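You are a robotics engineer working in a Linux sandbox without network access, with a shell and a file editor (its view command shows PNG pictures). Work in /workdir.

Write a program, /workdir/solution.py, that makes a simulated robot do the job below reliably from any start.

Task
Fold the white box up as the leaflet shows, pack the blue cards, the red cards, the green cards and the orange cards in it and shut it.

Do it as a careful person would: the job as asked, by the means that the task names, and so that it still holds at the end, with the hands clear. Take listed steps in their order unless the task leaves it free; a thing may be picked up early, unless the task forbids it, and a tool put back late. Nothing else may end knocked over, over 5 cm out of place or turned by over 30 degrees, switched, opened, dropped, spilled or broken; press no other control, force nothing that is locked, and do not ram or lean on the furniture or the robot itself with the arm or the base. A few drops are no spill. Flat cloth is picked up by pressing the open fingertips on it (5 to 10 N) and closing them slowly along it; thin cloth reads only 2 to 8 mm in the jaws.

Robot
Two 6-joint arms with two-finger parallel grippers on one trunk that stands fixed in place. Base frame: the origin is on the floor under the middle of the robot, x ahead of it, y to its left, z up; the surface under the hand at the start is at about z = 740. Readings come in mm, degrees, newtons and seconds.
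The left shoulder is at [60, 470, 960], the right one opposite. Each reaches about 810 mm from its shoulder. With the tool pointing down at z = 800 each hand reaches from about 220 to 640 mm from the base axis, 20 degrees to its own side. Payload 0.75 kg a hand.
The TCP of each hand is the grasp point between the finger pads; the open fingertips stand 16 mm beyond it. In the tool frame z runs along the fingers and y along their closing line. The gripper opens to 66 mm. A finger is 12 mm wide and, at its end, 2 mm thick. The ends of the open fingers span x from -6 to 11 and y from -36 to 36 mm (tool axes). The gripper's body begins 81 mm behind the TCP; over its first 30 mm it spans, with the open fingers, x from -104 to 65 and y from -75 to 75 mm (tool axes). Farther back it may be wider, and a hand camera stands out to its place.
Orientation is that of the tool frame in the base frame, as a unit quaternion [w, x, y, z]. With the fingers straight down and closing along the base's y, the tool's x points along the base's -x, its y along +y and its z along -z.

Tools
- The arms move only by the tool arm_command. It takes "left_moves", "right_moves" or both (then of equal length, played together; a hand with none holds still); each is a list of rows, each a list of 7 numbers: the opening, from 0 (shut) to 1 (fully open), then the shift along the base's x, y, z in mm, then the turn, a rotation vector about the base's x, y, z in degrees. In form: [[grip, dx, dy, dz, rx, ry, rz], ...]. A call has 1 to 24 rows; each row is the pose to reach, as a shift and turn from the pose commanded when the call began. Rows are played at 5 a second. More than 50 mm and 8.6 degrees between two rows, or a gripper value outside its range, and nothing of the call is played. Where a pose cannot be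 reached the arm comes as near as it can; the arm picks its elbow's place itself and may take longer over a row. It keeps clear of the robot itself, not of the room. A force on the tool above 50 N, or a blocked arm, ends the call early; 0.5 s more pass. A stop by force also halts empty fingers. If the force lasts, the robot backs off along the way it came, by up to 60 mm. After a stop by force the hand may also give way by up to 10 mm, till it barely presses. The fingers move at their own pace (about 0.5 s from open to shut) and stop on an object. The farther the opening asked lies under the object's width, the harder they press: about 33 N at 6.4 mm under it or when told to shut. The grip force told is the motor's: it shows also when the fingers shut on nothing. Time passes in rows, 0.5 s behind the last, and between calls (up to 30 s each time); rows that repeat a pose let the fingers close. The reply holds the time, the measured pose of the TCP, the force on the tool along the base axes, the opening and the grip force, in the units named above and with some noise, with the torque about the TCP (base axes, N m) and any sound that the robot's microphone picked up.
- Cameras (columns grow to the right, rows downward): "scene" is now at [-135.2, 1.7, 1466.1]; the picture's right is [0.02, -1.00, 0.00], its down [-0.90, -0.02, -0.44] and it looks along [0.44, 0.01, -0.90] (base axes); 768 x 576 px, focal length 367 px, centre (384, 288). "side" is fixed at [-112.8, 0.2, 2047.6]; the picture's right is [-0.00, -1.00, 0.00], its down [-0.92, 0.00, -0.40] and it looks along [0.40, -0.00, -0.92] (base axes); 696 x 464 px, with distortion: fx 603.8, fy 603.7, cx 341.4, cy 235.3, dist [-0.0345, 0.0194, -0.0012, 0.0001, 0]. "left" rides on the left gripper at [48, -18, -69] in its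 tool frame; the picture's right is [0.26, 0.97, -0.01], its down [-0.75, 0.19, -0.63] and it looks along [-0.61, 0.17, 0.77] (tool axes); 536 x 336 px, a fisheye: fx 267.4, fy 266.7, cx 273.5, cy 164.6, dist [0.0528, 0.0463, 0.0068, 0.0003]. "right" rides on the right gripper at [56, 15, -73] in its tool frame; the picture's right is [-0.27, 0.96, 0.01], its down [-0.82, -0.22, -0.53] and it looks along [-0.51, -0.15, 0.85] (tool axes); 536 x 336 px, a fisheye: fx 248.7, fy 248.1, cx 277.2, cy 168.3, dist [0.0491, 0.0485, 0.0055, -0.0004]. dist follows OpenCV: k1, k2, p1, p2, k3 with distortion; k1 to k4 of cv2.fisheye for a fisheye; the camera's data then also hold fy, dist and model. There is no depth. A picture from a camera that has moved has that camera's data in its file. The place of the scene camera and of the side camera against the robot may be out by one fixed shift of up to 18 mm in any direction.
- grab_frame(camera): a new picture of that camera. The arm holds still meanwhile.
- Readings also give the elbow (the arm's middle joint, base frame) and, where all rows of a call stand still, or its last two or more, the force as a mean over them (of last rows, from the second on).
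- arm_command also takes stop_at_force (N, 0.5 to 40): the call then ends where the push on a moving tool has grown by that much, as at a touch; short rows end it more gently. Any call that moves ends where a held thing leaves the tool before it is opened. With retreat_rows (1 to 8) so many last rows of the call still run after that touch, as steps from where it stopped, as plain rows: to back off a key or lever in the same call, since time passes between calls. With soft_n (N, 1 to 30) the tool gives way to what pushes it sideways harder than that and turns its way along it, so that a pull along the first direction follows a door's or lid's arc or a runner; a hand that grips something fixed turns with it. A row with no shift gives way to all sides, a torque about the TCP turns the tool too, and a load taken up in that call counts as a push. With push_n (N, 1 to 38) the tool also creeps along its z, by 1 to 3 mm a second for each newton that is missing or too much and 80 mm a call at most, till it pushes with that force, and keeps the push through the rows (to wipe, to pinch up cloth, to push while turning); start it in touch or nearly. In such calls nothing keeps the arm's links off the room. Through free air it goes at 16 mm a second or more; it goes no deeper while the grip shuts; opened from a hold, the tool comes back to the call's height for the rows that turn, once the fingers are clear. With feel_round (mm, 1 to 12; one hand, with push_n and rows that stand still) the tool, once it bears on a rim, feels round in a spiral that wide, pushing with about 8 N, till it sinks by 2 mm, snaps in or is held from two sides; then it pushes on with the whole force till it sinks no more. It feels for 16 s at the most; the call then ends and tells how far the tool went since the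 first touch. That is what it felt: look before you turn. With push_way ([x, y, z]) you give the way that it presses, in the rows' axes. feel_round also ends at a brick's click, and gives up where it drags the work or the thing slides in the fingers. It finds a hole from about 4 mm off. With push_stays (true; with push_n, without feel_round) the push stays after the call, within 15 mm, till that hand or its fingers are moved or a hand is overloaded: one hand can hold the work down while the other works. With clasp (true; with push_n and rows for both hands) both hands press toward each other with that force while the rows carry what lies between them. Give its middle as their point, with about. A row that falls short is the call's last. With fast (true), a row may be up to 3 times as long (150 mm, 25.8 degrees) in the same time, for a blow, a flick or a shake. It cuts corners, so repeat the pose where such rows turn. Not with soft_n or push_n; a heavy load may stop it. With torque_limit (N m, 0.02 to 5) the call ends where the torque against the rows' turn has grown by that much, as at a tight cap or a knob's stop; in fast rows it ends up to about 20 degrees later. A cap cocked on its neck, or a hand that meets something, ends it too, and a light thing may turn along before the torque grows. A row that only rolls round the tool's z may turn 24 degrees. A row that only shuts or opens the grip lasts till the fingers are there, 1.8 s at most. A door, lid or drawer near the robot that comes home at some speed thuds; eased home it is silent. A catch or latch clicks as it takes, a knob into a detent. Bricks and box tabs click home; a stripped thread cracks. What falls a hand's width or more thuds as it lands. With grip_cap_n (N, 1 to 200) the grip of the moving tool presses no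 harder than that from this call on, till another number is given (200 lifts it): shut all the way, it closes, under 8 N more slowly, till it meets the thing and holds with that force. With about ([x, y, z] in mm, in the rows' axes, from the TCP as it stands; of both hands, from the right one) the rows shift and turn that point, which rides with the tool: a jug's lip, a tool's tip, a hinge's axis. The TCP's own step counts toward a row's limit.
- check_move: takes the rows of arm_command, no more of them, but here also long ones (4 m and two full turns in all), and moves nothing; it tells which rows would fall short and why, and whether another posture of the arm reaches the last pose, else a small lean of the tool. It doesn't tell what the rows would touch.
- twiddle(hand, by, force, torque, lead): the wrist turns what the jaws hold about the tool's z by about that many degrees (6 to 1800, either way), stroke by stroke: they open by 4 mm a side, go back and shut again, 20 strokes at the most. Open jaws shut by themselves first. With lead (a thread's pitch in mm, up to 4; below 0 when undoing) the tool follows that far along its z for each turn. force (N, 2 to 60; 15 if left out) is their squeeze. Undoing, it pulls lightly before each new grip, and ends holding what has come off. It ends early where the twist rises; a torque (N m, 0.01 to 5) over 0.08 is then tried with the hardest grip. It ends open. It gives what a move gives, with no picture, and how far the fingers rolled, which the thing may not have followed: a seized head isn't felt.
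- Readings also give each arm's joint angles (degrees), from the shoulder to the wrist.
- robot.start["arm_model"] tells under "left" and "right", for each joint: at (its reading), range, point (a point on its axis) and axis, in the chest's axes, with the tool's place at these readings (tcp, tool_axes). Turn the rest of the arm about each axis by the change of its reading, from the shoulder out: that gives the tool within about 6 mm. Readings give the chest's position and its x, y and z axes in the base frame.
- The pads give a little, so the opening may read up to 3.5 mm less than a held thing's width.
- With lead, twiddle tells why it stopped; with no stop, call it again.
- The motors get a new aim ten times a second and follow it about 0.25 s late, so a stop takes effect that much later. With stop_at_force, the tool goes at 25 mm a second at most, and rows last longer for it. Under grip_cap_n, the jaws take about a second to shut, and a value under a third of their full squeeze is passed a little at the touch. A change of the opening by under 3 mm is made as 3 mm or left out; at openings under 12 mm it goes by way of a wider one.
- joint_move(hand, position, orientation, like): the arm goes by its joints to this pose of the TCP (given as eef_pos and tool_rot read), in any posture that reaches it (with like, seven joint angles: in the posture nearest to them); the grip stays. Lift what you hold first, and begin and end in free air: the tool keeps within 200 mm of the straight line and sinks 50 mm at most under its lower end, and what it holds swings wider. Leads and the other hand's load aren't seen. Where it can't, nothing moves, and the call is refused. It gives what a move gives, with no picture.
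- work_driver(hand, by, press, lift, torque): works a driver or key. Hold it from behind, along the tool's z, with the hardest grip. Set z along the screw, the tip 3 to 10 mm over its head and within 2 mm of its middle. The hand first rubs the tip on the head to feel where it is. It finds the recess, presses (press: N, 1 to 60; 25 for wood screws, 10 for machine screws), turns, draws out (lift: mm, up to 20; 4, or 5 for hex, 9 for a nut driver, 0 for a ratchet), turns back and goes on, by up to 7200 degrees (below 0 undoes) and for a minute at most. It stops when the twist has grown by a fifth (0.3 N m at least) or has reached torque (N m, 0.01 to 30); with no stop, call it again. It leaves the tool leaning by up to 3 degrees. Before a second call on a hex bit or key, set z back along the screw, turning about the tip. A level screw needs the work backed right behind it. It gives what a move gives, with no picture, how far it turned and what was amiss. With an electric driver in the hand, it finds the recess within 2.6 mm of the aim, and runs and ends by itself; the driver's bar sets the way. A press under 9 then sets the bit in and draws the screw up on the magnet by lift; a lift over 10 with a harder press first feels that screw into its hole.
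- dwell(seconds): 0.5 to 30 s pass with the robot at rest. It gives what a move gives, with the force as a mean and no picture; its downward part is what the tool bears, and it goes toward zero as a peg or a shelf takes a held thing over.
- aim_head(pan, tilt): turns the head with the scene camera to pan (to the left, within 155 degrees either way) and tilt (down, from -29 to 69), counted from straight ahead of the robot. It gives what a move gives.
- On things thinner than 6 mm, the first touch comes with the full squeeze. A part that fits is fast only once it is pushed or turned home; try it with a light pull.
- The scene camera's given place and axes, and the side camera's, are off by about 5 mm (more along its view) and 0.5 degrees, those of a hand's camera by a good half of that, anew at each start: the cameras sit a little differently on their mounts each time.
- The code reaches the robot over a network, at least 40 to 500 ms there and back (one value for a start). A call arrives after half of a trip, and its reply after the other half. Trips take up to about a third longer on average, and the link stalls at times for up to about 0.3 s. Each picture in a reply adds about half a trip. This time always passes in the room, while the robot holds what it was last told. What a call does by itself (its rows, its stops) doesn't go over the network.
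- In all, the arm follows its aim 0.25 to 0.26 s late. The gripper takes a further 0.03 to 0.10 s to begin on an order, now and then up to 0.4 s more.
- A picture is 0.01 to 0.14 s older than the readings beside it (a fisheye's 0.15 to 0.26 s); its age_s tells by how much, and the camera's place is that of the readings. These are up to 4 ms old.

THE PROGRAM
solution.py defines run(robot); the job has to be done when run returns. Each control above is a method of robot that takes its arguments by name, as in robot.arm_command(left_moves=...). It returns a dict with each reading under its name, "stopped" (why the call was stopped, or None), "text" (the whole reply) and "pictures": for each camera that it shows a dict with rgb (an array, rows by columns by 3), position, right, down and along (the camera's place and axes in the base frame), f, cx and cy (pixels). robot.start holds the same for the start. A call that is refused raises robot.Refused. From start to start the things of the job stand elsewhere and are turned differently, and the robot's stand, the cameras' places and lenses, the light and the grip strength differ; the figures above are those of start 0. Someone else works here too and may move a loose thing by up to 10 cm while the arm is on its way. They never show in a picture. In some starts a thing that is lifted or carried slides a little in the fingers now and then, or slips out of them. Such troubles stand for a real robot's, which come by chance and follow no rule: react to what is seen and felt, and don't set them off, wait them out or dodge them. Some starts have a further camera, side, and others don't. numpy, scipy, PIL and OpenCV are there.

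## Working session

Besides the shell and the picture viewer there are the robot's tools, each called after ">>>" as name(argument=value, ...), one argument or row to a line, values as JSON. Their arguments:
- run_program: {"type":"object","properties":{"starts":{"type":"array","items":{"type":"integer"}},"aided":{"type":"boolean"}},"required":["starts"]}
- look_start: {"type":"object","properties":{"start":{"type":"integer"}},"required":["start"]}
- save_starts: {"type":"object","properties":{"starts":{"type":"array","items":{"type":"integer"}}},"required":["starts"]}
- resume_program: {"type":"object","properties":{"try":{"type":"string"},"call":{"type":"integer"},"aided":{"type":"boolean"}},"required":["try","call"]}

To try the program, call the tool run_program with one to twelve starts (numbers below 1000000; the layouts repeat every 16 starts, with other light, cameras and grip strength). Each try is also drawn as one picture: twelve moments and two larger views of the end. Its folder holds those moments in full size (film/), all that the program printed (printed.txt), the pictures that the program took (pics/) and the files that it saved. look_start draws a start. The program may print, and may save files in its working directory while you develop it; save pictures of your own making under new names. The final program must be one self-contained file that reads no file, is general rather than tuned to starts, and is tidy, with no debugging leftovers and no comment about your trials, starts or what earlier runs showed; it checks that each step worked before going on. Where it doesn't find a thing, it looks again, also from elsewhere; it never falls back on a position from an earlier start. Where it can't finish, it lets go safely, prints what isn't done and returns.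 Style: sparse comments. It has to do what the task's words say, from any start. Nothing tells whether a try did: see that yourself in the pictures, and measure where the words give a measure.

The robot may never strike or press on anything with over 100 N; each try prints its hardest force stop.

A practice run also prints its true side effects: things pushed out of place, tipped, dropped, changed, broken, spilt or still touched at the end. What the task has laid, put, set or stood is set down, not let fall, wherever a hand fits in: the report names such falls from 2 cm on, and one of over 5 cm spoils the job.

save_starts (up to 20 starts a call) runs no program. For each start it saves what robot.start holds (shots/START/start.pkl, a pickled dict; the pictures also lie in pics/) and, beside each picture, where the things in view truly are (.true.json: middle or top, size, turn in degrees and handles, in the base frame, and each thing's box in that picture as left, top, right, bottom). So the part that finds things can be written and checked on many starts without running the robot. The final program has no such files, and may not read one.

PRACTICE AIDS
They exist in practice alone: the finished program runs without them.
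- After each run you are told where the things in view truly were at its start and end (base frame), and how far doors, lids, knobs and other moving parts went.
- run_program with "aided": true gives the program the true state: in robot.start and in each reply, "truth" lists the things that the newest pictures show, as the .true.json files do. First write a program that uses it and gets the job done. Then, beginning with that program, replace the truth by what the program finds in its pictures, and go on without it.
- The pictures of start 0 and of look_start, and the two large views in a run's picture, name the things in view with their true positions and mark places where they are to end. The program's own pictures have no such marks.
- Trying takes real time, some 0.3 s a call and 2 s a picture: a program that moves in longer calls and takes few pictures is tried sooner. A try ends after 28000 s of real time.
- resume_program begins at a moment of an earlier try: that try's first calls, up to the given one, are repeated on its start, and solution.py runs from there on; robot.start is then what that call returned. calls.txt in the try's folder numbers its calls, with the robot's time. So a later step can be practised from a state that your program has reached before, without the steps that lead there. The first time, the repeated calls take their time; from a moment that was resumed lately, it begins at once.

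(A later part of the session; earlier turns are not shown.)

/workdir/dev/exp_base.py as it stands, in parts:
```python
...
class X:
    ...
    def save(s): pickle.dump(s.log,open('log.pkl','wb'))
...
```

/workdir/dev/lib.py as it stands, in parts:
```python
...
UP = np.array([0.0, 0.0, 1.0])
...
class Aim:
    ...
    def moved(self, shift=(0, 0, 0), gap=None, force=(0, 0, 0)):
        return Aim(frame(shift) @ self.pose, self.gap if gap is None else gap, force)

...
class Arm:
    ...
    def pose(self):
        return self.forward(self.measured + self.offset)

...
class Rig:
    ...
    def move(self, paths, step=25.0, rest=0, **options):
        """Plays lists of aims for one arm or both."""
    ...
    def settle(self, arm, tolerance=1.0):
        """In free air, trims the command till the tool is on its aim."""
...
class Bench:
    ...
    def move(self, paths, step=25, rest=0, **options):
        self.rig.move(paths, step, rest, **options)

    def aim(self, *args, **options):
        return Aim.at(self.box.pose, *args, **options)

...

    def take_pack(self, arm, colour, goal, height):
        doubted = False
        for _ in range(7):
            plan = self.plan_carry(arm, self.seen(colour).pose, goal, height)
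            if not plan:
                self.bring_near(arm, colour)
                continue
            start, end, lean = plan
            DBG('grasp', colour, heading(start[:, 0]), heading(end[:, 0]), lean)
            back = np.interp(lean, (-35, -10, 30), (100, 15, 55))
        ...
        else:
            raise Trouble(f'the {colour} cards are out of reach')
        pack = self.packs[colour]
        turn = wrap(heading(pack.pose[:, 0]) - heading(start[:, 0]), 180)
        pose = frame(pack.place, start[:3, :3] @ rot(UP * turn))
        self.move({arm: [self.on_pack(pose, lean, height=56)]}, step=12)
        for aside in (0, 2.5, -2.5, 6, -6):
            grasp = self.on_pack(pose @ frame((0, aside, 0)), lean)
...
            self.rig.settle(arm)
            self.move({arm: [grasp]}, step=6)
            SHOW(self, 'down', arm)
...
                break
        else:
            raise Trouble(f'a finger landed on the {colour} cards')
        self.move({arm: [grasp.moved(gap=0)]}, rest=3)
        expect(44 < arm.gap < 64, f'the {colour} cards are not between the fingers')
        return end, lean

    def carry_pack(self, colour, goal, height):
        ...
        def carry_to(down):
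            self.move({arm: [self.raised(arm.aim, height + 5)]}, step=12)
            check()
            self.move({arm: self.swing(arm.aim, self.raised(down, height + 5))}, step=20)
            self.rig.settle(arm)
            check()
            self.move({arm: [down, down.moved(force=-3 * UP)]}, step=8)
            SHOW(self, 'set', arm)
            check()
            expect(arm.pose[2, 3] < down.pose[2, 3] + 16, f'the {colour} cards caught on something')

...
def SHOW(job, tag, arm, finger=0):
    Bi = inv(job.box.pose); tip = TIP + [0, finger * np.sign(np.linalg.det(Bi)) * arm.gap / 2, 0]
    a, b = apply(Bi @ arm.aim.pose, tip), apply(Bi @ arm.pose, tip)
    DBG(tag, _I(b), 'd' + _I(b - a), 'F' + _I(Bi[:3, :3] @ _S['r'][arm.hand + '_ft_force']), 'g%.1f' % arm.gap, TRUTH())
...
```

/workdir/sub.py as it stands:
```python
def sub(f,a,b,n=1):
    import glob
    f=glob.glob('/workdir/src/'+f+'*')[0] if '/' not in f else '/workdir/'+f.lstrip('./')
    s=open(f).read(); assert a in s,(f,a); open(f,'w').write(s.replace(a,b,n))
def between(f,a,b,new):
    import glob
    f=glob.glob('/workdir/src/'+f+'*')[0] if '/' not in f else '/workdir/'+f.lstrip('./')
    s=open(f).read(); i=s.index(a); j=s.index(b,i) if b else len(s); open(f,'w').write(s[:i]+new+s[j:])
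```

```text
truly, at the start (base frame, mm): white box middle [432.0, -111.0, 732.0], turned 2.0 degrees; blue cards middle [328.0, 316.0, 739.0], turned -85.0 degrees; white box inside top [432.0, -110.0, 733.0], turned 2.0 degrees; red cards middle [560.0, -346.0, 739.0], turned -24.0 degrees; green cards middle [459.0, 366.0, 739.0], turned 69.0 degrees; orange cards middle [374.0, -366.0, 739.0], turned 114.0 degrees; white box left lid wing middle [303.0, 94.0, 732.0], turned to 0.0 degrees (shut 90.0, open 0.0); white box lid middle [424.0, 96.0, 732.0], turned to 0.0 degrees (shut 90.0, open 0.0); white box lid flap middle [420.0, 192.0, 732.0], turned to 0.0 degrees (shut 90.0, open 0.0); white box wall top middle [437.0, -245.0, 732.0], turned to -0.0 degrees (shut 90.0, open 0.0); white box inner wall middle [438.0, -273.0, 732.0], turned to -0.0 degrees (shut 90.0, open 0.0); white box front wall middle [436.0, -217.0, 732.0], turned to -0.0 degrees (shut 90.0, open 0.0); white box left back ear middle [297.0, -11.0, 732.0], turned to 0.0 degrees (shut 90.0, open 0.0); white box left front ear middle [305.0, -224.0, 732.0], turned to -0.0 degrees (shut 90.0, open 0.0); white box back wall middle [428.0, -5.0, 732.0], turned to -0.0 degrees (shut 90.0, open 0.0); white box right lid wing middle [544.0, 104.0, 732.0], turned to 0.0 degrees (shut 90.0, open 0.0)
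truly, at the end (base frame, mm): white box middle [405.0, -30.0, 732.0], turned 0.0 degrees; blue cards middle [362.0, -19.0, 742.0], turned 89.0 degrees; white box inside top [405.0, -28.0, 733.0], turned 0.0 degrees; red cards middle [443.0, -25.0, 742.0], turned 90.0 degrees; green cards middle [444.0, -19.0, 759.0], turned 90.0 degrees; orange cards middle [363.0, -27.0, 759.0], turned 90.0 degrees; white box left front ear middle [327.0, -108.0, 757.0], turned to 89.6 degrees (shut 90.0, open 0.0); white box wall top middle [405.0, -108.0, 781.0], turned to 85.8 degrees (shut 90.0, open 0.0); white box front wall middle [405.0, -112.0, 757.0], turned to 89.4 degrees (shut 90.0, open 0.0); white box inner wall middle [405.0, -105.0, 757.0], turned to 93.4 degrees (shut 90.0, open 0.0); white box lid flap middle [405.0, -100.0, 757.0], turned to 86.1 degrees (shut 90.0, open 0.0); white box left back ear middle [326.0, 49.0, 757.0], turned to 89.6 degrees (shut 90.0, open 0.0); white box right front ear middle [482.0, -109.0, 757.0], turned to 89.6 degrees (shut 90.0, open 0.0); white box left side middle [298.0, -29.0, 757.0], turned to 89.4 degrees (shut 90.0, open 0.0); white box left lid wing middle [303.0, -25.0, 760.0], turned to 90.5 degrees (shut 90.0, open 0.0); white box back wall middle [405.0, 53.0, 757.0], turned to 87.5 degrees (shut 90.0, open 0.0)
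truly, parts that move: white box left lid wing turns from 90 (shut) to 0 (open) degrees: 0 at the start, 0 to 172 on the way, 90.5 at the end; white box lid turns from 90 (shut) to 0 (open) degrees: 0 at the start, -0.8 to 93.7 on the way, 93.7 at the end; white box lid flap turns from 90 (shut) to 0 (open) degrees: 0 at the start, 0 to 121.2 on the way, 86.1 at the end; white box wall top turns from 90 (shut) to 0 (open) degrees: -0 at the start, -0 to 157.8 on the way, 85.8 at the end; white box inner wall turns from 90 (shut) to 0 (open) degrees: -0 at the start, -0 to 106.5 on the way, 93.4 at the end; white box front wall turns from 90 (shut) to 0 (open) degrees: -0 at the start, -0 to 91.5 on the way, 89.4 at the end; white box left back ear turns from 90 (shut) to 0 (open) degrees: 0 at the start, -16.1 to 172 on the way, 89.6 at the end; white box left front ear turns from 90 (shut) to 0 (open) degrees: -0 at the start, -1.3 to 172 on the way, 89.6 at the end
packing the green cards: the green cards are not between the fingers

start 230: the program ran to its end; ended at 1133 s after 543 calls; force stops 0; side effects: none; picture: runs/093_start230/film.png
truly, at the start (base frame, mm): white box middle [486.0, -121.0, 745.0], turned 8.0 degrees; blue cards middle [617.0, -347.0, 754.0], turned 105.0 degrees; white box inside top [485.0, -119.0, 747.0], turned 8.0 degrees; red cards middle [426.0, -471.0, 754.0], turned 65.0 degrees; green cards middle [419.0, 417.0, 754.0], turned -64.0 degrees; orange cards middle [379.0, 284.0, 754.0], turned 67.0 degrees; white box left front ear middle [370.0, -245.0, 745.0], turned to -0.0 degrees (shut 90.0, open 0.0); white box wall top middle [504.0, -254.0, 745.0], turned to -0.0 degrees (shut 90.0,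 open 0.0); white box inner wall middle [507.0, -281.0, 745.0], turned to -0.0 degrees (shut 90.0, open 0.0); white box front wall middle [500.0, -226.0, 745.0], turned to -0.0 degrees (shut 90.0, open 0.0); white box left lid wing middle [338.0, 72.0, 745.0], turned to 0.0 degrees (shut 90.0, open 0.0); white box left side middle [356.0, -138.0, 745.0], turned to 0.0 degrees (shut 90.0, open 0.0); white box left back ear middle [342.0, -33.0, 745.0], turned to 0.0 degrees (shut 90.0, open 0.0); white box lid middle [458.0, 85.0, 745.0], turned to 0.0 degrees (shut 90.0, open 0.0); white box lid flap middle [445.0, 181.0, 745.0], turned to 0.0 degrees (shut 90.0, open 0.0); white box back wall middle [471.0, -15.0, 745.0], turned to -0.0 degrees (shut 90.0, open 0.0)
truly, at the end (base frame, mm): white box middle [406.0, -36.0, 745.0], turned -3.0 degrees; blue cards middle [365.0, -32.0, 757.0], turned -92.0 degrees; white box inside top [406.0, -34.0, 747.0], turned -3.0 degrees; red cards middle [442.0, -32.0, 757.0], turned -93.0 degrees; green cards middle [445.0, -27.0, 776.0], turned 88.0 degrees; orange cards middle [365.0, -20.0, 776.0], turned -93.0 degrees; white box left front ear middle [325.0, -111.0, 770.0], turned to 89.6 degrees (shut 90.0, open 0.0); white box wall top middle [403.0, -114.0, 795.0], turned to 87.1 degrees (shut 90.0, open 0.0); white box front wall middle [402.0, -118.0, 770.0], turned to 89.4 degrees (shut 90.0, open 0.0); white box inner wall middle [403.0, -111.0, 771.0], turned to 92.1 degrees (shut 90.0, open 0.0); white box lid flap middle [403.0, -106.0, 771.0], turned to 86.2 degrees (shut 90.0, open 0.0); white box left back ear middle [331.0, 46.0, 770.0], turned to 89.4 degrees (shut 90.0, open 0.0); white box right front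 ear middle [480.0, -118.0, 770.0], turned to 89.6 degrees (shut 90.0, open 0.0); white box left side middle [300.0, -31.0, 770.0], turned to 90.1 degrees (shut 90.0, open 0.0); white box left lid wing middle [304.0, -27.0, 774.0], turned to 89.5 degrees (shut 90.0, open 0.0); white box back wall middle [410.0, 47.0, 770.0], turned to 87.5 degrees (shut 90.0, open 0.0)
truly, parts that move: white box left front ear turns from 90 (shut) to 0 (open) degrees: -0 at the start, -0.3 to 172 on the way, 89.6 at the end; white box wall top turns from 90 (shut) to 0 (open) degrees: -0 at the start, -0 to 154.1 on the way, 87.1 at the end; white box inner wall turns from 90 (shut) to 0 (open) degrees: -0 at the start, -0 to 116.5 on the way, 92.1 at the end; white box front wall turns from 90 (shut) to 0 (open) degrees: -0 at the start, -0 to 91.5 on the way, 89.4 at the end; white box left lid wing turns from 90 (shut) to 0 (open) degrees: 0 at the start, -0.2 to 172 on the way, 89.5 at the end; white box left side turns from 90 (shut) to 0 (open) degrees: 0 at the start, -0.1 to 134.2 on the way, 90.1 at the end; white box left back ear turns from 90 (shut) to 0 (open) degrees: 0 at the start, -13.2 to 172 on the way, 89.4 at the end; white box lid turns from 90 (shut) to 0 (open) degrees: 0 at the start, -3.9 to 93.5 on the way, 93.5 at the end

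start 231: the program ran to its end; ended at 1202 s after 586 calls; force stops 0; side effects: none; picture: runs/093_start231/film.png
truly, at the start (base frame, mm): white box middle [490.0, -18.0, 747.0], turned -3.0 degrees; blue cards middle [533.0, 363.0, 755.0], turned 50.0 degrees; white box inside top [490.0, -16.0, 748.0], turned -3.0 degrees; red cards middle [523.0, -344.0, 755.0], turned -115.0 degrees; green cards middle [405.0, 371.0, 755.0], turned -165.0 degrees; orange cards middle [331.0, -349.0, 755.0], turned 101.0 degrees; white box left front ear middle [354.0, -119.0, 747.0], turned to -0.0 degrees (shut 90.0, open 0.0); white box left side middle [359.0, -11.0, 747.0], turned to 0.0 degrees (shut 90.0, open 0.0); white box wall top middle [483.0, -152.0, 747.0], turned to -0.0 degrees (shut 90.0, open 0.0); white box front wall middle [485.0, -124.0, 747.0], turned to -0.0 degrees (shut 90.0, open 0.0); white box inner wall middle [482.0, -179.0, 747.0], turned to -0.0 degrees (shut 90.0, open 0.0); white box left lid wing middle [380.0, 198.0, 747.0], turned to 0.0 degrees (shut 90.0, open 0.0); white box left back ear middle [365.0, 94.0, 747.0], turned to 0.0 degrees (shut 90.0, open 0.0); white box lid middle [500.0, 189.0, 747.0], turned to 0.0 degrees (shut 90.0, open 0.0); white box back wall middle [495.0, 88.0, 747.0], turned to -0.0 degrees (shut 90.0, open 0.0); white box lid flap middle [505.0, 286.0, 747.0], turned to 0.0 degrees (shut 90.0, open 0.0)
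truly, at the end (base frame, mm): white box middle [405.0, -29.0, 747.0], turned -1.0 degrees; blue cards middle [366.0, -20.0, 758.0], turned -90.0 degrees; white box inside top [405.0, -27.0, 748.0], turned -1.0 degrees; red cards middle [446.0, -24.0, 758.0], turned -91.0 degrees; green cards middle [444.0, -25.0, 776.0], turned -90.0 degrees; orange cards middle [364.0, -18.0, 776.0], turned -90.0 degrees; white box left front ear middle [327.0, -106.0, 772.0], turned to 89.6 degrees (shut 90.0, open 0.0); white box wall top middle [404.0, -107.0, 796.0], turned to 89.4 degrees (shut 90.0, open 0.0); white box front wall middle [404.0, -111.0, 772.0], turned to 89.4 degrees (shut 90.0, open 0.0); white box inner wall middle [405.0, -104.0, 772.0], turned to 89.9 degrees (shut 90.0, open 0.0); white box lid flap middle [405.0, -99.0, 773.0], turned to 87.0 degrees (shut 90.0, open 0.0); white box left back ear middle [327.0, 50.0, 772.0], turned to 90.4 degrees (shut 90.0, open 0.0); white box right front ear middle [482.0, -108.0, 772.0], turned to 89.6 degrees (shut 90.0, open 0.0); white box left side middle [299.0, -28.0, 772.0], turned to 89.3 degrees (shut 90.0, open 0.0); white box left lid wing middle [303.0, -24.0, 776.0], turned to 89.3 degrees (shut 90.0, open 0.0); white box back wall middle [406.0, 54.0, 772.0], turned to 88.1 degrees (shut 90.0, open 0.0)
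truly, parts that move: white box left front ear turns from 90 (shut) to 0 (open) degrees: -0 at the start, -2.5 to 172 on the way, 89.6 at the end; white box left side turns from 90 (shut) to 0 (open) degrees: 0 at the start, 0 to 135.8 on the way, 89.3 at the end; white box wall top turns from 90 (shut) to 0 (open) degrees: -0 at the start, -0 to 157.7 on the way, 89.4 at the end; white box front wall turns from 90 (shut) to 0 (open) degrees: -0 at the start, -0 to 91.6 on the way, 89.4 at the end; white box inner wall turns from 90 (shut) to 0 (open) degrees: -0 at the start, -0 to 108.8 on the way, 89.9 at the end; white box left lid wing turns from 90 (shut) to 0 (open) degrees: 0 at the start, 0 to 172 on the way, 89.3 at the end; white box left back ear turns from 90 (shut) to 0 (open) degrees: 0 at the start, -8.5 to 172 on the way, 90.4 at the end; white box lid turns from 90 (shut) to 0 (open) degrees: 0 at the start, -2.7 to 92.7 on the way, 92.7 at the end
```

```bash
cd /workdir; grep -n joint_move runs/093_start224/calls.txt; n=$(grep joint_move runs/093_start224/calls.txt | tail -1 | cut -d' ' -f1); awk -v n=$n '$1>n-14 && $1<n+28' runs/093_start224/calls.txt | tr '\n' ';'; echo; ls runs/093_start224/pics | grep png | tail -42 | tr '\n' ' '
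```

```text
289:289 616.5 s joint_move
290:290 617.6 s joint_move
430:430 928.8 s joint_move
431:431 929.7 s joint_move
418 910.5 s grab_frame;419 912.0 s arm_command;420 915.7 s arm_command;421 915.9 s grab_frame;422 920.3 s arm_command;423 920.5 s grab_frame;424 922.2 s arm_command;425 923.5 s arm_command;426 924.4 s arm_command;427 925.3 s arm_command;428 926.1 s arm_command;429 927.9 s arm_command;430 928.8 s joint_move;431 929.7 s joint_move;432 931.2 s arm_command;433 933.7 s arm_command;434 935.2 s arm_command;435 935.4 s grab_frame;436 936.5 s arm_command;437 936.6 s grab_frame;438 941.2 s arm_command;439 941.4 s grab_frame;440 943.1 s arm_command;441 944.4 s arm_command;442 945.3 s arm_command;443 946.2 s arm_command;444 947.1 s arm_command;445 948.8 s arm_command;446 950.5 s arm_command;447 952.3 s arm_command;448 957.2 s arm_command;449 958.1 s arm_command;450 959.1 s arm_command;451 960.1 s arm_command;452 962.6 s arm_command;453 964.1 s arm_command;454 966.1 s arm_command;455 969.6 s arm_command;456 969.8 s grab_frame;457 970.9 s arm_command;458 971.1 s grab_frame;
426_scene.png 434_scene.png 436_left.png 437_right.png 440_scene.png 442_scene.png 450_scene.png 452_left.png 453_right.png 456_scene.png 458_right.png 470_scene.png 472_scene.png 474_right.png 491_scene.png 493_scene.png 495_left.png 509_scene.png 511_scene.png 513_right.png 528_scene.png 530_scene.png 532_left.png 546_scene.png 549_scene.png 551_left.png 552_right.png 554_scene.png 556_left.png 557_right.png 560_scene.png 569_scene.png 571_left.png 572_right.png 575_scene.png 583_scene.png 584_right.png 590_scene.png 591_right.png 599_scene.png 601_left.png 602_right.png 
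```

View /workdir/runs/093_start223/film.png

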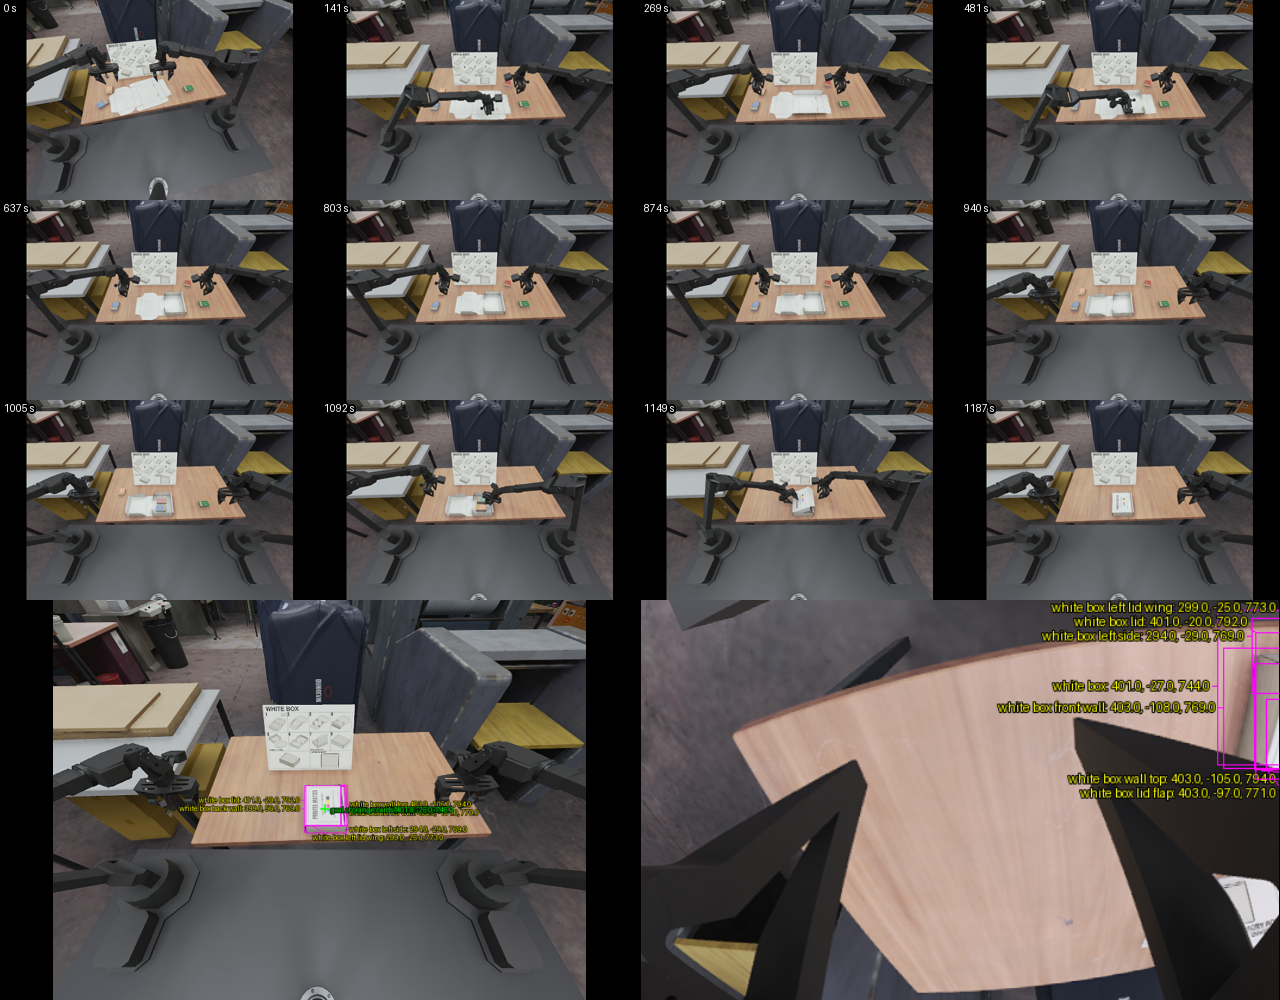

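```bash
cd /workdir && python3 - <<'E'
from PIL import Image
d='runs/093_start224/pics/'
ims=[Image.open(d+f'{n}_scene.png').crop((400,270,620,400)).resize((550,325),Image.BICUBIC) for n in (456,470)]+[Image.open(d+f'{n}_right.png') for n in (458,474)]
o=Image.new('RGB',(1100,661))
for k,i in enumerate(ims): o.paste(i,(550*(k%2),325*(k//2)))
o.save('/tmp/v.png')
E
```

```text
(no output)
```

View /tmp/v.png

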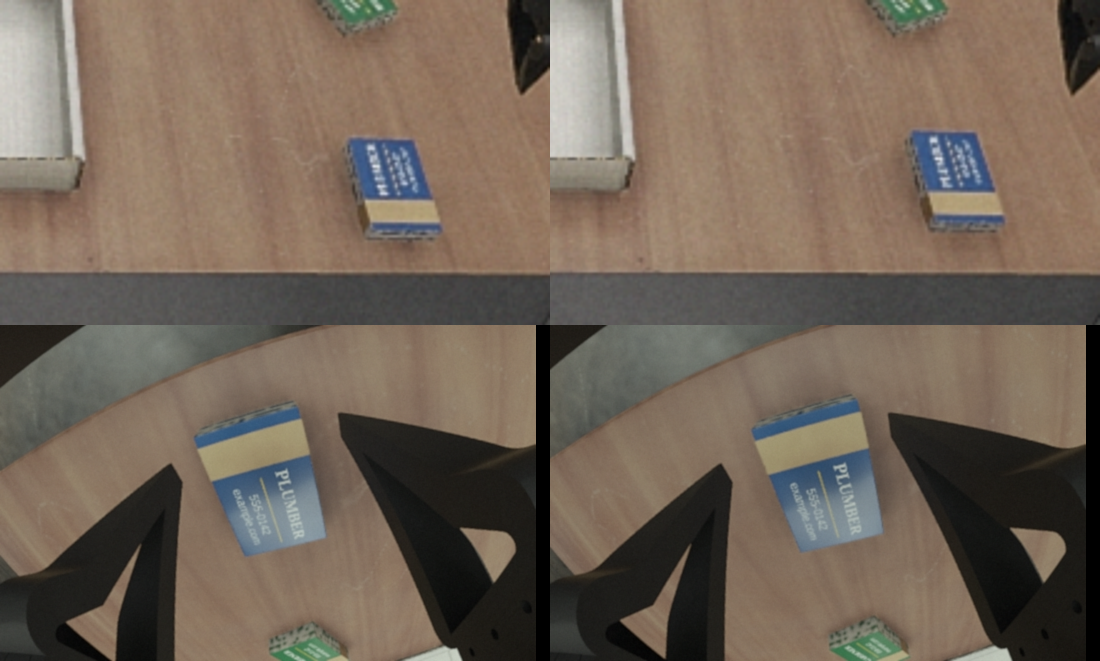

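```bash
cd /workdir && PYTHONPATH=. python3 - <<'E'
from sub import *
sub('d_','''    def take_pack(self, arm, colour, goal, height):
''','''    def lower(self, arm, aim, heights):
        """Goes down in stages, since the arm is stiff near its shoulder, till the hand bears."""
        for height in heights:
            self.move({arm: [aim.moved(UP * height)]}, step=6)
            SHOW(self, 'stage', arm)
            if arm.force[2] < -12:
                return False
        return True

    def take_pack(self, arm, colour, goal, height):
''')
sub('d_','''            self.move({arm: [grasp.moved(UP * 25)]}, step=12)
            self.rig.settle(arm)
            self.move({arm: [grasp]}, step=6)
            SHOW(self, 'down', arm)
            if arm.pose[2, 3] < grasp.pose[2, 3] + 9:
''','''            self.move({arm: [grasp.moved(UP * 25)]}, step=12)
            self.rig.settle(arm)
            SHOW(self, 'settled', arm)
            self.lower(arm, grasp, (9, 0))
            if arm.pose[2, 3] < grasp.pose[2, 3] + 8:
''')
sub('d_','''            self.move({arm: [down, down.moved(force=-3 * UP)]}, step=8)
''','''            self.lower(arm, down, (24, 9, 0))
            self.move({arm: [arm.aim.moved(force=-3 * UP)]})
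''')
sub('d_','''            if arm.force[2] < -12:
                return False
        return True
''','''            if arm.force[2] < -12:
                break
''')
E
TRIES=5 ./build all && timeout 200 ./dry | tail -2; timeout 300 ./smoke | tail -2; TRIES=5 ./build all
```

```text
DONE
dry ok: 404 moves, 1049 s
598 DONE
```

>>> run_program(
  starts=[224,208,228,229,106,107,108,109,110,111,112,113],
  aided=true,
)

```text
start 224: the program ran to its end; ended at 1185 s after 575 calls; force stops 0; side effects: none; picture: runs/094_start224/film.png
truly, at the start (base frame, mm): white box middle [396.0, -119.0, 742.0], turned -13.0 degrees; blue cards middle [296.0, -354.0, 750.0], turned 15.0 degrees; white box inside top [396.0, -117.0, 743.0], turned -13.0 degrees; red cards middle [373.0, 264.0, 750.0], turned -36.0 degrees; green cards middle [515.0, -391.0, 750.0], turned -160.0 degrees; orange cards middle [445.0, 348.0, 750.0], turned 169.0 degrees; white box left lid wing middle [327.0, 114.0, 742.0], turned to 0.0 degrees (shut 90.0, open 0.0); white box left back ear middle [293.0, 14.0, 742.0], turned to 0.0 degrees (shut 90.0, open 0.0); white box lid middle [444.0, 83.0, 742.0], turned to 0.0 degrees (shut 90.0, open 0.0); white box back wall middle [420.0, -16.0, 742.0], turned to -0.0 degrees (shut 90.0, open 0.0); white box left side middle [268.0, -89.0, 742.0], turned to 0.0 degrees (shut 90.0, open 0.0); white box lid flap middle [466.0, 177.0, 742.0], turned to 0.0 degrees (shut 90.0, open 0.0); white box right lid wing middle [562.0, 58.0, 742.0], turned to 0.0 degrees (shut 90.0, open 0.0); white box right back ear middle [548.0, -46.0, 742.0], turned to 0.0 degrees (shut 90.0, open 0.0); white box front wall middle [371.0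, -222.0, 742.0], turned to -0.0 degrees (shut 90.0, open 0.0); white box wall top middle [365.0, -250.0, 742.0], turned to -0.0 degrees (shut 90.0, open 0.0)
truly, at the end (base frame, mm): white box middle [403.0, -33.0, 742.0], turned 0.0 degrees; blue cards middle [363.0, -30.0, 753.0], turned -91.0 degrees; white box inside top [403.0, -31.0, 743.0], turned 0.0 degrees; red cards middle [444.0, -21.0, 753.0], turned 90.0 degrees; green cards middle [444.0, -29.0, 772.0], turned 89.0 degrees; orange cards middle [364.0, -28.0, 772.0], turned -91.0 degrees; white box left front ear middle [325.0, -111.0, 767.0], turned to 89.6 degrees (shut 90.0, open 0.0); white box wall top middle [403.0, -111.0, 791.0], turned to 91.3 degrees (shut 90.0, open 0.0); white box front wall middle [403.0, -115.0, 767.0], turned to 89.4 degrees (shut 90.0, open 0.0); white box inner wall middle [403.0, -107.0, 767.0], turned to 87.9 degrees (shut 90.0, open 0.0); white box lid flap middle [403.0, -103.0, 768.0], turned to 86.2 degrees (shut 90.0, open 0.0); white box left back ear middle [325.0, 46.0, 767.0], turned to 89.4 degrees (shut 90.0, open 0.0); white box right front ear middle [480.0, -112.0, 767.0], turned to 89.6 degrees (shut 90.0, open 0.0); white box left side middle [297.0, -32.0, 767.0], turned to 89.5 degrees (shut 90.0, open 0.0); white box back wall middle [404.0, 50.0, 767.0], turned to 87.5 degrees (shut 90.0, open 0.0); white box left lid wing middle [301.0, -28.0, 771.0], turned to 89.5 degrees (shut 90.0, open 0.0)
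truly, parts that move: white box left lid wing turns from 90 (shut) to 0 (open) degrees: 0 at the start, 0 to 172 on the way, 89.5 at the end; white box left back ear turns from 90 (shut) to 0 (open) degrees: 0 at the start, -9.8 to 172 on the way, 89.4 at the end; white box lid turns from 90 (shut) to 0 (open) degrees: 0 at the start, -4.5 to 93.5 on the way, 93.5 at the end; white box back wall turns from 90 (shut) to 0 (open) degrees: -0 at the start, -0.9 to 90.6 on the way, 87.5 at the end; white box left side turns from 90 (shut) to 0 (open) degrees: 0 at the start, 0 to 135.8 on the way, 89.5 at the end; white box lid flap turns from 90 (shut) to 0 (open) degrees: 0 at the start, 0 to 123.2 on the way, 86.2 at the end; white box right lid wing turns from 90 (shut) to 0 (open) degrees: 0 at the start, 0 to 172 on the way, 90.2 at the end; white box right back ear turns from 90 (shut) to 0 (open) degrees: 0 at the start, -9.8 to 172 on the way, 89.5 at the end
DONE

start 208: the program ran to its end; ended at 1288 s after 578 calls; force stops 0; side effects: none; picture: runs/094_start208/film.png
truly, at the start (base frame, mm): white box middle [396.0, -119.0, 742.0], turned -13.0 degrees; blue cards middle [296.0, -354.0, 750.0], turned 15.0 degrees; white box inside top [396.0, -117.0, 743.0], turned -13.0 degrees; red cards middle [373.0, 264.0, 750.0], turned -36.0 degrees; green cards middle [515.0, -391.0, 750.0], turned -160.0 degrees; orange cards middle [445.0, 348.0, 750.0], turned 169.0 degrees; white box left lid wing middle [327.0, 114.0, 742.0], turned to 0.0 degrees (shut 90.0, open 0.0); white box inner wall middle [358.0, -276.0, 742.0], turned to -0.0 degrees (shut 90.0, open 0.0); white box wall top middle [365.0, -250.0, 742.0],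 turned to -0.0 degrees (shut 90.0, open 0.0); white box right front ear middle [498.0, -254.0, 742.0], turned to -0.0 degrees (shut 90.0, open 0.0); white box front wall middle [371.0, -222.0, 742.0], turned to -0.0 degrees (shut 90.0, open 0.0); white box lid middle [444.0, 83.0, 742.0], turned to 0.0 degrees (shut 90.0, open 0.0); white box left back ear middle [293.0, 14.0, 742.0], turned to 0.0 degrees (shut 90.0, open 0.0); white box lid flap middle [466.0, 177.0, 742.0], turned to 0.0 degrees (shut 90.0, open 0.0); white box back wall middle [420.0, -16.0, 742.0], turned to -0.0 degrees (shut 90.0, open 0.0); white box right side middle [523.0, -149.0, 742.0], turned to 0.0 degrees (shut 90.0, open 0.0)
truly, at the end (base frame, mm): white box middle [404.0, -33.0, 742.0], turned -1.0 degrees; blue cards middle [365.0, -27.0, 753.0], turned -92.0 degrees; white box inside top [404.0, -31.0, 743.0], turned -1.0 degrees; red cards middle [444.0, -28.0, 753.0], turned 89.0 degrees; green cards middle [444.0, -30.0, 772.0], turned -92.0 degrees; orange cards middle [363.0, -23.0, 772.0], turned -92.0 degrees; white box left front ear middle [324.0, -109.0, 767.0], turned to 89.6 degrees (shut 90.0, open 0.0); white box wall top middle [402.0, -111.0, 791.0], turned to 85.0 degrees (shut 90.0, open 0.0); white box front wall middle [402.0, -115.0, 767.0], turned to 89.4 degrees (shut 90.0, open 0.0); white box inner wall middle [402.0, -108.0, 767.0], turned to 94.1 degrees (shut 90.0, open 0.0); white box lid flap middle [402.0, -103.0, 770.0], turned to 86.8 degrees (shut 90.0, open 0.0); white box left back ear middle [327.0, 47.0, 767.0], turned to 89.5 degrees (shut 90.0, open 0.0); white box right front ear middle [480.0, -113.0, 767.0], turned to 89.6 degrees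 (shut 90.0, open 0.0); white box left side middle [297.0, -30.0, 767.0], turned to 89.3 degrees (shut 90.0, open 0.0); white box left lid wing middle [302.0, -26.0, 772.0], turned to 89.2 degrees (shut 90.0, open 0.0); white box back wall middle [406.0, 50.0, 767.0], turned to 87.4 degrees (shut 90.0, open 0.0)
truly, parts that move: white box left lid wing turns from 90 (shut) to 0 (open) degrees: 0 at the start, 0 to 171.8 on the way, 89.2 at the end; white box inner wall turns from 90 (shut) to 0 (open) degrees: -0 at the start, -0 to 117.3 on the way, 94.1 at the end; white box wall top turns from 90 (shut) to 0 (open) degrees: -0 at the start, -0 to 157.7 on the way, 85 at the end; white box right front ear turns from 90 (shut) to 0 (open) degrees: -0 at the start, -1.3 to 172 on the way, 89.6 at the end; white box front wall turns from 90 (shut) to 0 (open) degrees: -0 at the start, -0 to 91.5 on the way, 89.4 at the end; white box lid turns from 90 (shut) to 0 (open) degrees: 0 at the start, -4.2 to 92.8 on the way, 92.8 at the end; white box left back ear turns from 90 (shut) to 0 (open) degrees: 0 at the start, -8.5 to 172 on the way, 89.5 at the end; white box lid flap turns from 90 (shut) to 0 (open) degrees: 0 at the start, 0 to 122.6 on the way, 86.8 at the end
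DONE

start 228: the program ran to its end; ended at 1123 s after 562 calls; force stops 0; side effects: none; picture: runs/094_start228/film.png
truly, at the start (base frame, mm): white box middle [426.0, 64.0, 740.0], turned 176.0 degrees; blue cards middle [304.0, -374.0, 748.0], turned 161.0 degrees; white box inside top [426.0, 63.0, 742.0], turned 176.0 degrees; red cards middle [570.0, 404.0, 748.0], turned -108.0 degrees; green cards middle [307.0, 354.0, 748.0], turned -109.0 degrees; orange cards middle [437.0, -316.0, 748.0], turned -20.0 degrees; white box right lid wing middle [291.0, -137.0, 740.0], turned to 0.0 degrees (shut 90.0, open 0.0); white box right back ear middle [288.0, -32.0, 740.0], turned to 0.0 degrees (shut 90.0, open 0.0); white box lid middle [412.0, -142.0, 740.0], turned to 0.0 degrees (shut 90.0, open 0.0); white box back wall middle [419.0, -42.0, 740.0], turned to -0.0 degrees (shut 90.0, open 0.0); white box lid flap middle [405.0, -239.0, 740.0], turned to 0.0 degrees (shut 90.0, open 0.0); white box right front ear middle [303.0, 181.0, 740.0], turned to -0.0 degrees (shut 90.0, open 0.0); white box right side middle [295.0, 73.0, 740.0], turned to 0.0 degrees (shut 90.0, open 0.0); white box wall top middle [435.0, 198.0, 740.0], turned to -0.0 degrees (shut 90.0, open 0.0); white box front wall middle [434.0, 170.0, 740.0], turned to -0.0 degrees (shut 90.0, open 0.0); white box inner wall middle [437.0, 225.0, 740.0], turned to -0.0 degrees (shut 90.0, open 0.0)
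truly, at the end (base frame, mm): white box middle [396.0, 28.0, 740.0], turned 179.0 degrees; blue cards middle [351.0, 18.0, 751.0], turned 89.0 degrees; white box inside top [396.0, 27.0, 742.0], turned 179.0 degrees; red cards middle [433.0, 20.0, 751.0], turned 89.0 degrees; green cards middle [432.0, 20.0, 768.0], turned 89.0 degrees; orange cards middle [347.0, 17.0, 768.0], turned -89.0 degrees; white box right front ear middle [319.0, 108.0, 765.0], turned to 89.6 degrees (shut 90.0, open 0.0); white box wall top middle [397.0, 107.0, 789.0], turned to 89.2 degrees (shut 90.0, open 0.0); white box front wall middle [397.0, 110.0, 765.0], turned to 89.4 degrees (shut 90.0, open 0.0); white box inner wall middle [397.0, 103.0, 765.0], turned to 89.9 degrees (shut 90.0, open 0.0); white box lid flap middle [397.0, 99.0, 764.0], turned to 85.4 degrees (shut 90.0, open 0.0); white box right back ear middle [315.0, -49.0, 765.0], turned to 89.4 degrees (shut 90.0, open 0.0); white box left front ear middle [474.0, 106.0, 765.0], turned to 89.6 degrees (shut 90.0, open 0.0); white box right side middle [289.0, 30.0, 765.0], turned to 89.8 degrees (shut 90.0, open 0.0); white box back wall middle [394.0, -54.0, 765.0], turned to 87.5 degrees (shut 90.0, open 0.0); white box right lid wing middle [293.0, 26.0, 768.0], turned to 89.8 degrees (shut 90.0, open 0.0)
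truly, parts that move: white box right lid wing turns from 90 (shut) to 0 (open) degrees: 0 at the start, 0 to 172 on the way, 89.8 at the end; white box right back ear turns from 90 (shut) to 0 (open) degrees: 0 at the start, -19.7 to 172 on the way, 89.4 at the end; white box lid turns from 90 (shut) to 0 (open) degrees: 0 at the start, -2.1 to 94.3 on the way, 94.3 at the end; white box back wall turns from 90 (shut) to 0 (open) degrees: -0 at the start, -0.6 to 90.5 on the way, 87.5 at the end; white box lid flap turns from 90 (shut) to 0 (open) degrees: 0 at the start, 0 to 123.9 on the way, 85.4 at the end; white box right front ear turns from 90 (shut) to 0 (open) degrees: -0 at the start, -1.1 to 172 on the way, 89.6 at the end; white box right side turns from 90 (shut) to 0 (open) degrees: 0 at the start, 0 to 134.7 on the way, 89.8 at the end; white box wall top turns from 90 (shut) to 0 (open) degrees: -0 at the start, -0 to 157.9 on the way, 89.2 at the end
DONE

start 229: the program ran to its end; ended at 1290 s after 581 calls; force stops 0; side effects: none; picture: runs/094_start229/film.png
truly, at the start (base frame, mm): white box middle [432.0, -111.0, 732.0], turned 2.0 degrees; blue cards middle [328.0, 316.0, 739.0], turned -85.0 degrees; white box inside top [432.0, -110.0, 733.0], turned 2.0 degrees; red cards middle [560.0, -346.0, 739.0], turned -24.0 degrees; green cards middle [459.0, 366.0, 739.0], turned 69.0 degrees; orange cards middle [374.0, -366.0, 739.0], turned 114.0 degrees; white box left lid wing middle [303.0, 94.0, 732.0], turned to 0.0 degrees (shut 90.0, open 0.0); white box lid middle [424.0, 96.0, 732.0], turned to 0.0 degrees (shut 90.0, open 0.0); white box lid flap middle [420.0, 192.0, 732.0], turned to 0.0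 degrees (shut 90.0, open 0.0); white box wall top middle [437.0, -245.0, 732.0], turned to -0.0 degrees (shut 90.0, open 0.0); white box inner wall middle [438.0, -273.0, 732.0], turned to -0.0 degrees (shut 90.0, open 0.0); white box front wall middle [436.0, -217.0, 732.0], turned to -0.0 degrees (shut 90.0, open 0.0); white box left back ear middle [297.0, -11.0, 732.0], turned to 0.0 degrees (shut 90.0, open 0.0); white box left front ear middle [305.0, -224.0, 732.0], turned to -0.0 degrees (shut 90.0, open 0.0); white box back wall middle [428.0, -5.0, 732.0], turned to -0.0 degrees (shut 90.0, open 0.0); white box right lid wing middle [544.0, 104.0, 732.0], turned to 0.0 degrees (shut 90.0, open 0.0)
truly, at the end (base frame, mm): white box middle [403.0, -30.0, 732.0], turned 0.0 degrees; blue cards middle [360.0, -19.0, 742.0], turned 90.0 degrees; white box inside top [403.0, -28.0, 733.0], turned 0.0 degrees; red cards middle [442.0, -25.0, 742.0], turned 90.0 degrees; green cards middle [443.0, -23.0, 759.0], turned 89.0 degrees; orange cards middle [358.0, -32.0, 759.0], turned 89.0 degrees; white box left front ear middle [325.0, -108.0, 757.0], turned to 89.6 degrees (shut 90.0, open 0.0); white box wall top middle [402.0, -109.0, 781.0], turned to 87.0 degrees (shut 90.0, open 0.0); white box front wall middle [402.0, -112.0, 757.0], turned to 89.4 degrees (shut 90.0, open 0.0); white box inner wall middle [402.0, -105.0, 757.0], turned to 92.2 degrees (shut 90.0, open 0.0); white box lid flap middle [402.0, -100.0, 759.0], turned to 86.6 degrees (shut 90.0, open 0.0); white box left back ear middle [324.0, 49.0, 757.0], turned to 89.6 degrees (shut 90.0, open 0.0); white box right front ear middle [480.0, -109.0, 757.0], turned to 89.6 degrees (shut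 90.0, open 0.0); white box left side middle [296.0, -30.0, 757.0], turned to 89.3 degrees (shut 90.0, open 0.0); white box left lid wing middle [301.0, -26.0, 761.0], turned to 90.5 degrees (shut 90.0, open 0.0); white box back wall middle [403.0, 53.0, 757.0], turned to 87.5 degrees (shut 90.0, open 0.0)
truly, parts that move: white box left lid wing turns from 90 (shut) to 0 (open) degrees: 0 at the start, 0 to 172 on the way, 90.5 at the end; white box lid turns from 90 (shut) to 0 (open) degrees: 0 at the start, -2.6 to 93.1 on the way, 93.1 at the end; white box lid flap turns from 90 (shut) to 0 (open) degrees: 0 at the start, 0 to 121.2 on the way, 86.6 at the end; white box wall top turns from 90 (shut) to 0 (open) degrees: -0 at the start, -0 to 157.5 on the way, 87 at the end; white box inner wall turns from 90 (shut) to 0 (open) degrees: -0 at the start, -0 to 105.5 on the way, 92.2 at the end; white box front wall turns from 90 (shut) to 0 (open) degrees: -0 at the start, -0 to 91.5 on the way, 89.4 at the end; white box left back ear turns from 90 (shut) to 0 (open) degrees: 0 at the start, -15.2 to 172 on the way, 89.6 at the end; white box left front ear turns from 90 (shut) to 0 (open) degrees: -0 at the start, -1.4 to 172 on the way, 89.6 at the end
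DONE

start 106: the program ran to its end; ended at 1401 s after 604 calls; force stops 0; side effects: none; picture: runs/094_start106/film.png
truly, at the start (base frame, mm): white box middle [457.0, -26.0, 741.0], turned -6.0 degrees; blue cards middle [320.0, 466.0, 747.0], turned 177.0 degrees; white box inside top [457.0, -24.0, 742.0], turned -6.0 degrees; red cards middle [404.0, -343.0, 747.0], turned 112.0 degrees; green cards middle [333.0, 378.0, 747.0], turned -19.0 degrees; orange cards middle [633.0, -312.0, 747.0], turned -35.0 degrees; white box left front ear middle [315.0, -119.0, 741.0], turned to -0.0 degrees (shut 90.0, open 0.0); white box lid flap middle [490.0, 276.0, 741.0], turned to 0.0 degrees (shut 90.0, open 0.0); white box lid middle [479.0, 180.0, 741.0], turned to 0.0 degrees (shut 90.0, open 0.0); white box left lid wing middle [360.0, 196.0, 741.0], turned to 0.0 degrees (shut 90.0, open 0.0); white box left side middle [327.0, -12.0, 741.0], turned to 0.0 degrees (shut 90.0, open 0.0); white box front wall middle [446.0, -131.0, 741.0], turned to -0.0 degrees (shut 90.0, open 0.0); white box wall top middle [443.0, -159.0, 741.0], turned to -0.0 degrees (shut 90.0, open 0.0); white box inner wall middle [440.0, -186.0, 741.0], turned to -0.0 degrees (shut 90.0, open 0.0); white box back wall middle [469.0, 80.0, 741.0], turned to -0.0 degrees (shut 90.0, open 0.0); white box left back ear middle [338.0, 93.0, 741.0], turned to 0.0 degrees (shut 90.0, open 0.0)
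truly, at the end (base frame, mm): white box middle [401.0, -30.0, 741.0], turned 0.0 degrees; blue cards middle [358.0, -20.0, 750.0], turned -91.0 degrees; white box inside top [401.0, -28.0, 742.0], turned 0.0 degrees; red cards middle [441.0, -26.0, 750.0], turned -91.0 degrees; green cards middle [441.0, -24.0, 767.0], turned 90.0 degrees; orange cards middle [359.0, -22.0, 767.0], turned 88.0 degrees; white box left front ear middle [323.0, -108.0, 765.0], turned to 89.6 degrees (shut 90.0, open 0.0); white box wall top middle [401.0, -108.0, 790.0], turned to 86.1 degrees (shut 90.0, open 0.0); white box front wall middle [401.0, -111.0, 765.0], turned to 89.4 degrees (shut 90.0, open 0.0); white box inner wall middle [401.0, -104.0, 766.0], turned to 93.0 degrees (shut 90.0, open 0.0); white box lid flap middle [401.0, -100.0, 766.0], turned to 86.1 degrees (shut 90.0, open 0.0); white box left back ear middle [323.0, 49.0, 765.0], turned to 89.4 degrees (shut 90.0, open 0.0); white box back wall middle [402.0, 53.0, 765.0], turned to 87.5 degrees (shut 90.0, open 0.0); white box right front ear middle [478.0, -108.0, 765.0], turned to 89.6 degrees (shut 90.0, open 0.0); white box left side middle [295.0, -29.0, 765.0], turned to 90.1 degrees (shut 90.0, open 0.0); white box left lid wing middle [298.0, -25.0, 769.0], turned to 87.9 degrees (shut 90.0, open 0.0)
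truly, parts that move: white box left front ear turns from 90 (shut) to 0 (open) degrees: -0 at the start, -0.9 to 172 on the way, 89.6 at the end; white box lid flap turns from 90 (shut) to 0 (open) degrees: 0 at the start, 0 to 117.7 on the way, 86.1 at the end; white box lid turns from 90 (shut) to 0 (open) degrees: 0 at the start, -3 to 93.6 on the way, 93.6 at the end; white box left lid wing turns from 90 (shut) to 0 (open) degrees: 0 at the start, 0 to 168.2 on the way, 87.9 at the end; white box left side turns from 90 (shut) to 0 (open) degrees: 0 at the start, 0 to 134.7 on the way, 90.1 at the end; white box front wall turns from 90 (shut) to 0 (open) degrees: -0 at the start, -0 to 91.5 on the way, 89.4 at the end; white box wall top turns from 90 (shut) to 0 (open) degrees: -0 at the start, -0 to 156.4 on the way, 86.1 at the end; white box inner wall turns from 90 (shut) to 0 (open) degrees: -0 at the start, -0 to 108.3 on the way, 93 at the end
DONE

start 107: the program ran to its end; ended at 1407 s after 606 calls; force stops 0; side effects: none; picture: runs/094_start107/film.png
truly, at the start (base frame, mm): white box middle [444.0, -25.0, 751.0], turned -9.0 degrees; blue cards middle [711.0, 284.0, 759.0], turned -15.0 degrees; white box inside top [445.0, -23.0, 753.0], turned -9.0 degrees; red cards middle [461.0, -294.0, 759.0], turned -95.0 degrees; green cards middle [335.0, 339.0, 759.0], turned -119.0 degrees; orange cards middle [622.0, -263.0, 759.0], turned 171.0 degrees; white box left back ear middle [332.0, 101.0, 751.0], turned to 0.0 degrees (shut 90.0, open 0.0); white box left lid wing middle [359.0, 202.0, 751.0], turned to 0.0 degrees (shut 90.0, open 0.0); white box left side middle [315.0, -4.0, 751.0], turned to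 0.0 degrees (shut 90.0, open 0.0); white box back wall middle [462.0, 80.0, 751.0], turned to -0.0 degrees (shut 90.0, open 0.0); white box inner wall middle [418.0, -184.0, 751.0], turned to -0.0 degrees (shut 90.0, open 0.0); white box lid middle [478.0, 179.0, 751.0], turned to 0.0 degrees (shut 90.0, open 0.0); white box wall top middle [422.0, -157.0, 751.0], turned to -0.0 degrees (shut 90.0, open 0.0); white box front wall middle [427.0, -130.0, 751.0], turned to -0.0 degrees (shut 90.0, open 0.0); white box left front ear middle [298.0, -110.0, 751.0], turned to -0.0 degrees (shut 90.0, open 0.0); white box lid flap middle [494.0, 275.0, 751.0], turned to 0.0 degrees (shut 90.0, open 0.0)
truly, at the end (base frame, mm): white box middle [408.0, -25.0, 751.0], turned 0.0 degrees; blue cards middle [366.0, -15.0, 762.0], turned -91.0 degrees; white box inside top [408.0, -24.0, 753.0], turned 0.0 degrees; red cards middle [447.0, -20.0, 762.0], turned 89.0 degrees; green cards middle [446.0, -15.0, 779.0], turned -91.0 degrees; orange cards middle [367.0, -20.0, 779.0], turned -91.0 degrees; white box left front ear middle [330.0, -103.0, 776.0], turned to 89.6 degrees (shut 90.0, open 0.0); white box wall top middle [407.0, -104.0, 800.0], turned to 87.9 degrees (shut 90.0, open 0.0); white box front wall middle [407.0, -107.0, 776.0], turned to 89.4 degrees (shut 90.0, open 0.0); white box inner wall middle [407.0, -100.0, 776.0], turned to 91.3 degrees (shut 90.0, open 0.0); white box lid flap middle [407.0, -96.0, 777.0], turned to 86.0 degrees (shut 90.0, open 0.0); white box left back ear middle [329.0, 53.0, 776.0], turned to 89.6 degrees (shut 90.0, open 0.0); white box left side middle [301.0, -25.0, 776.0], turned to 89.4 degrees (shut 90.0, open 0.0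); white box right front ear middle [485.0, -104.0, 776.0], turned to 89.6 degrees (shut 90.0, open 0.0); white box back wall middle [408.0, 57.0, 776.0], turned to 87.5 degrees (shut 90.0, open 0.0); white box left lid wing middle [306.0, -20.0, 780.0], turned to 90.8 degrees (shut 90.0, open 0.0)
truly, parts that move: white box left back ear turns from 90 (shut) to 0 (open) degrees: 0 at the start, -19.4 to 172 on the way, 89.6 at the end; white box left lid wing turns from 90 (shut) to 0 (open) degrees: 0 at the start, 0 to 172 on the way, 90.8 at the end; white box left side turns from 90 (shut) to 0 (open) degrees: 0 at the start, -0.8 to 134.9 on the way, 89.4 at the end; white box back wall turns from 90 (shut) to 0 (open) degrees: -0 at the start, -0.4 to 90.6 on the way, 87.5 at the end; white box inner wall turns from 90 (shut) to 0 (open) degrees: -0 at the start, -0 to 108.3 on the way, 91.3 at the end; white box lid turns from 90 (shut) to 0 (open) degrees: 0 at the start, -0.1 to 93.7 on the way, 93.7 at the end; white box wall top turns from 90 (shut) to 0 (open) degrees: -0 at the start, -0 to 158.1 on the way, 87.9 at the end; white box front wall turns from 90 (shut) to 0 (open) degrees: -0 at the start, -0 to 91.6 on the way, 89.4 at the end
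packing the blue cards: the blue cards slipped out of the fingers
DONE

start 108: the program ran to its end; ended at 1389 s after 596 calls; force stops 0; side effects: none; picture: runs/094_start108/film.png
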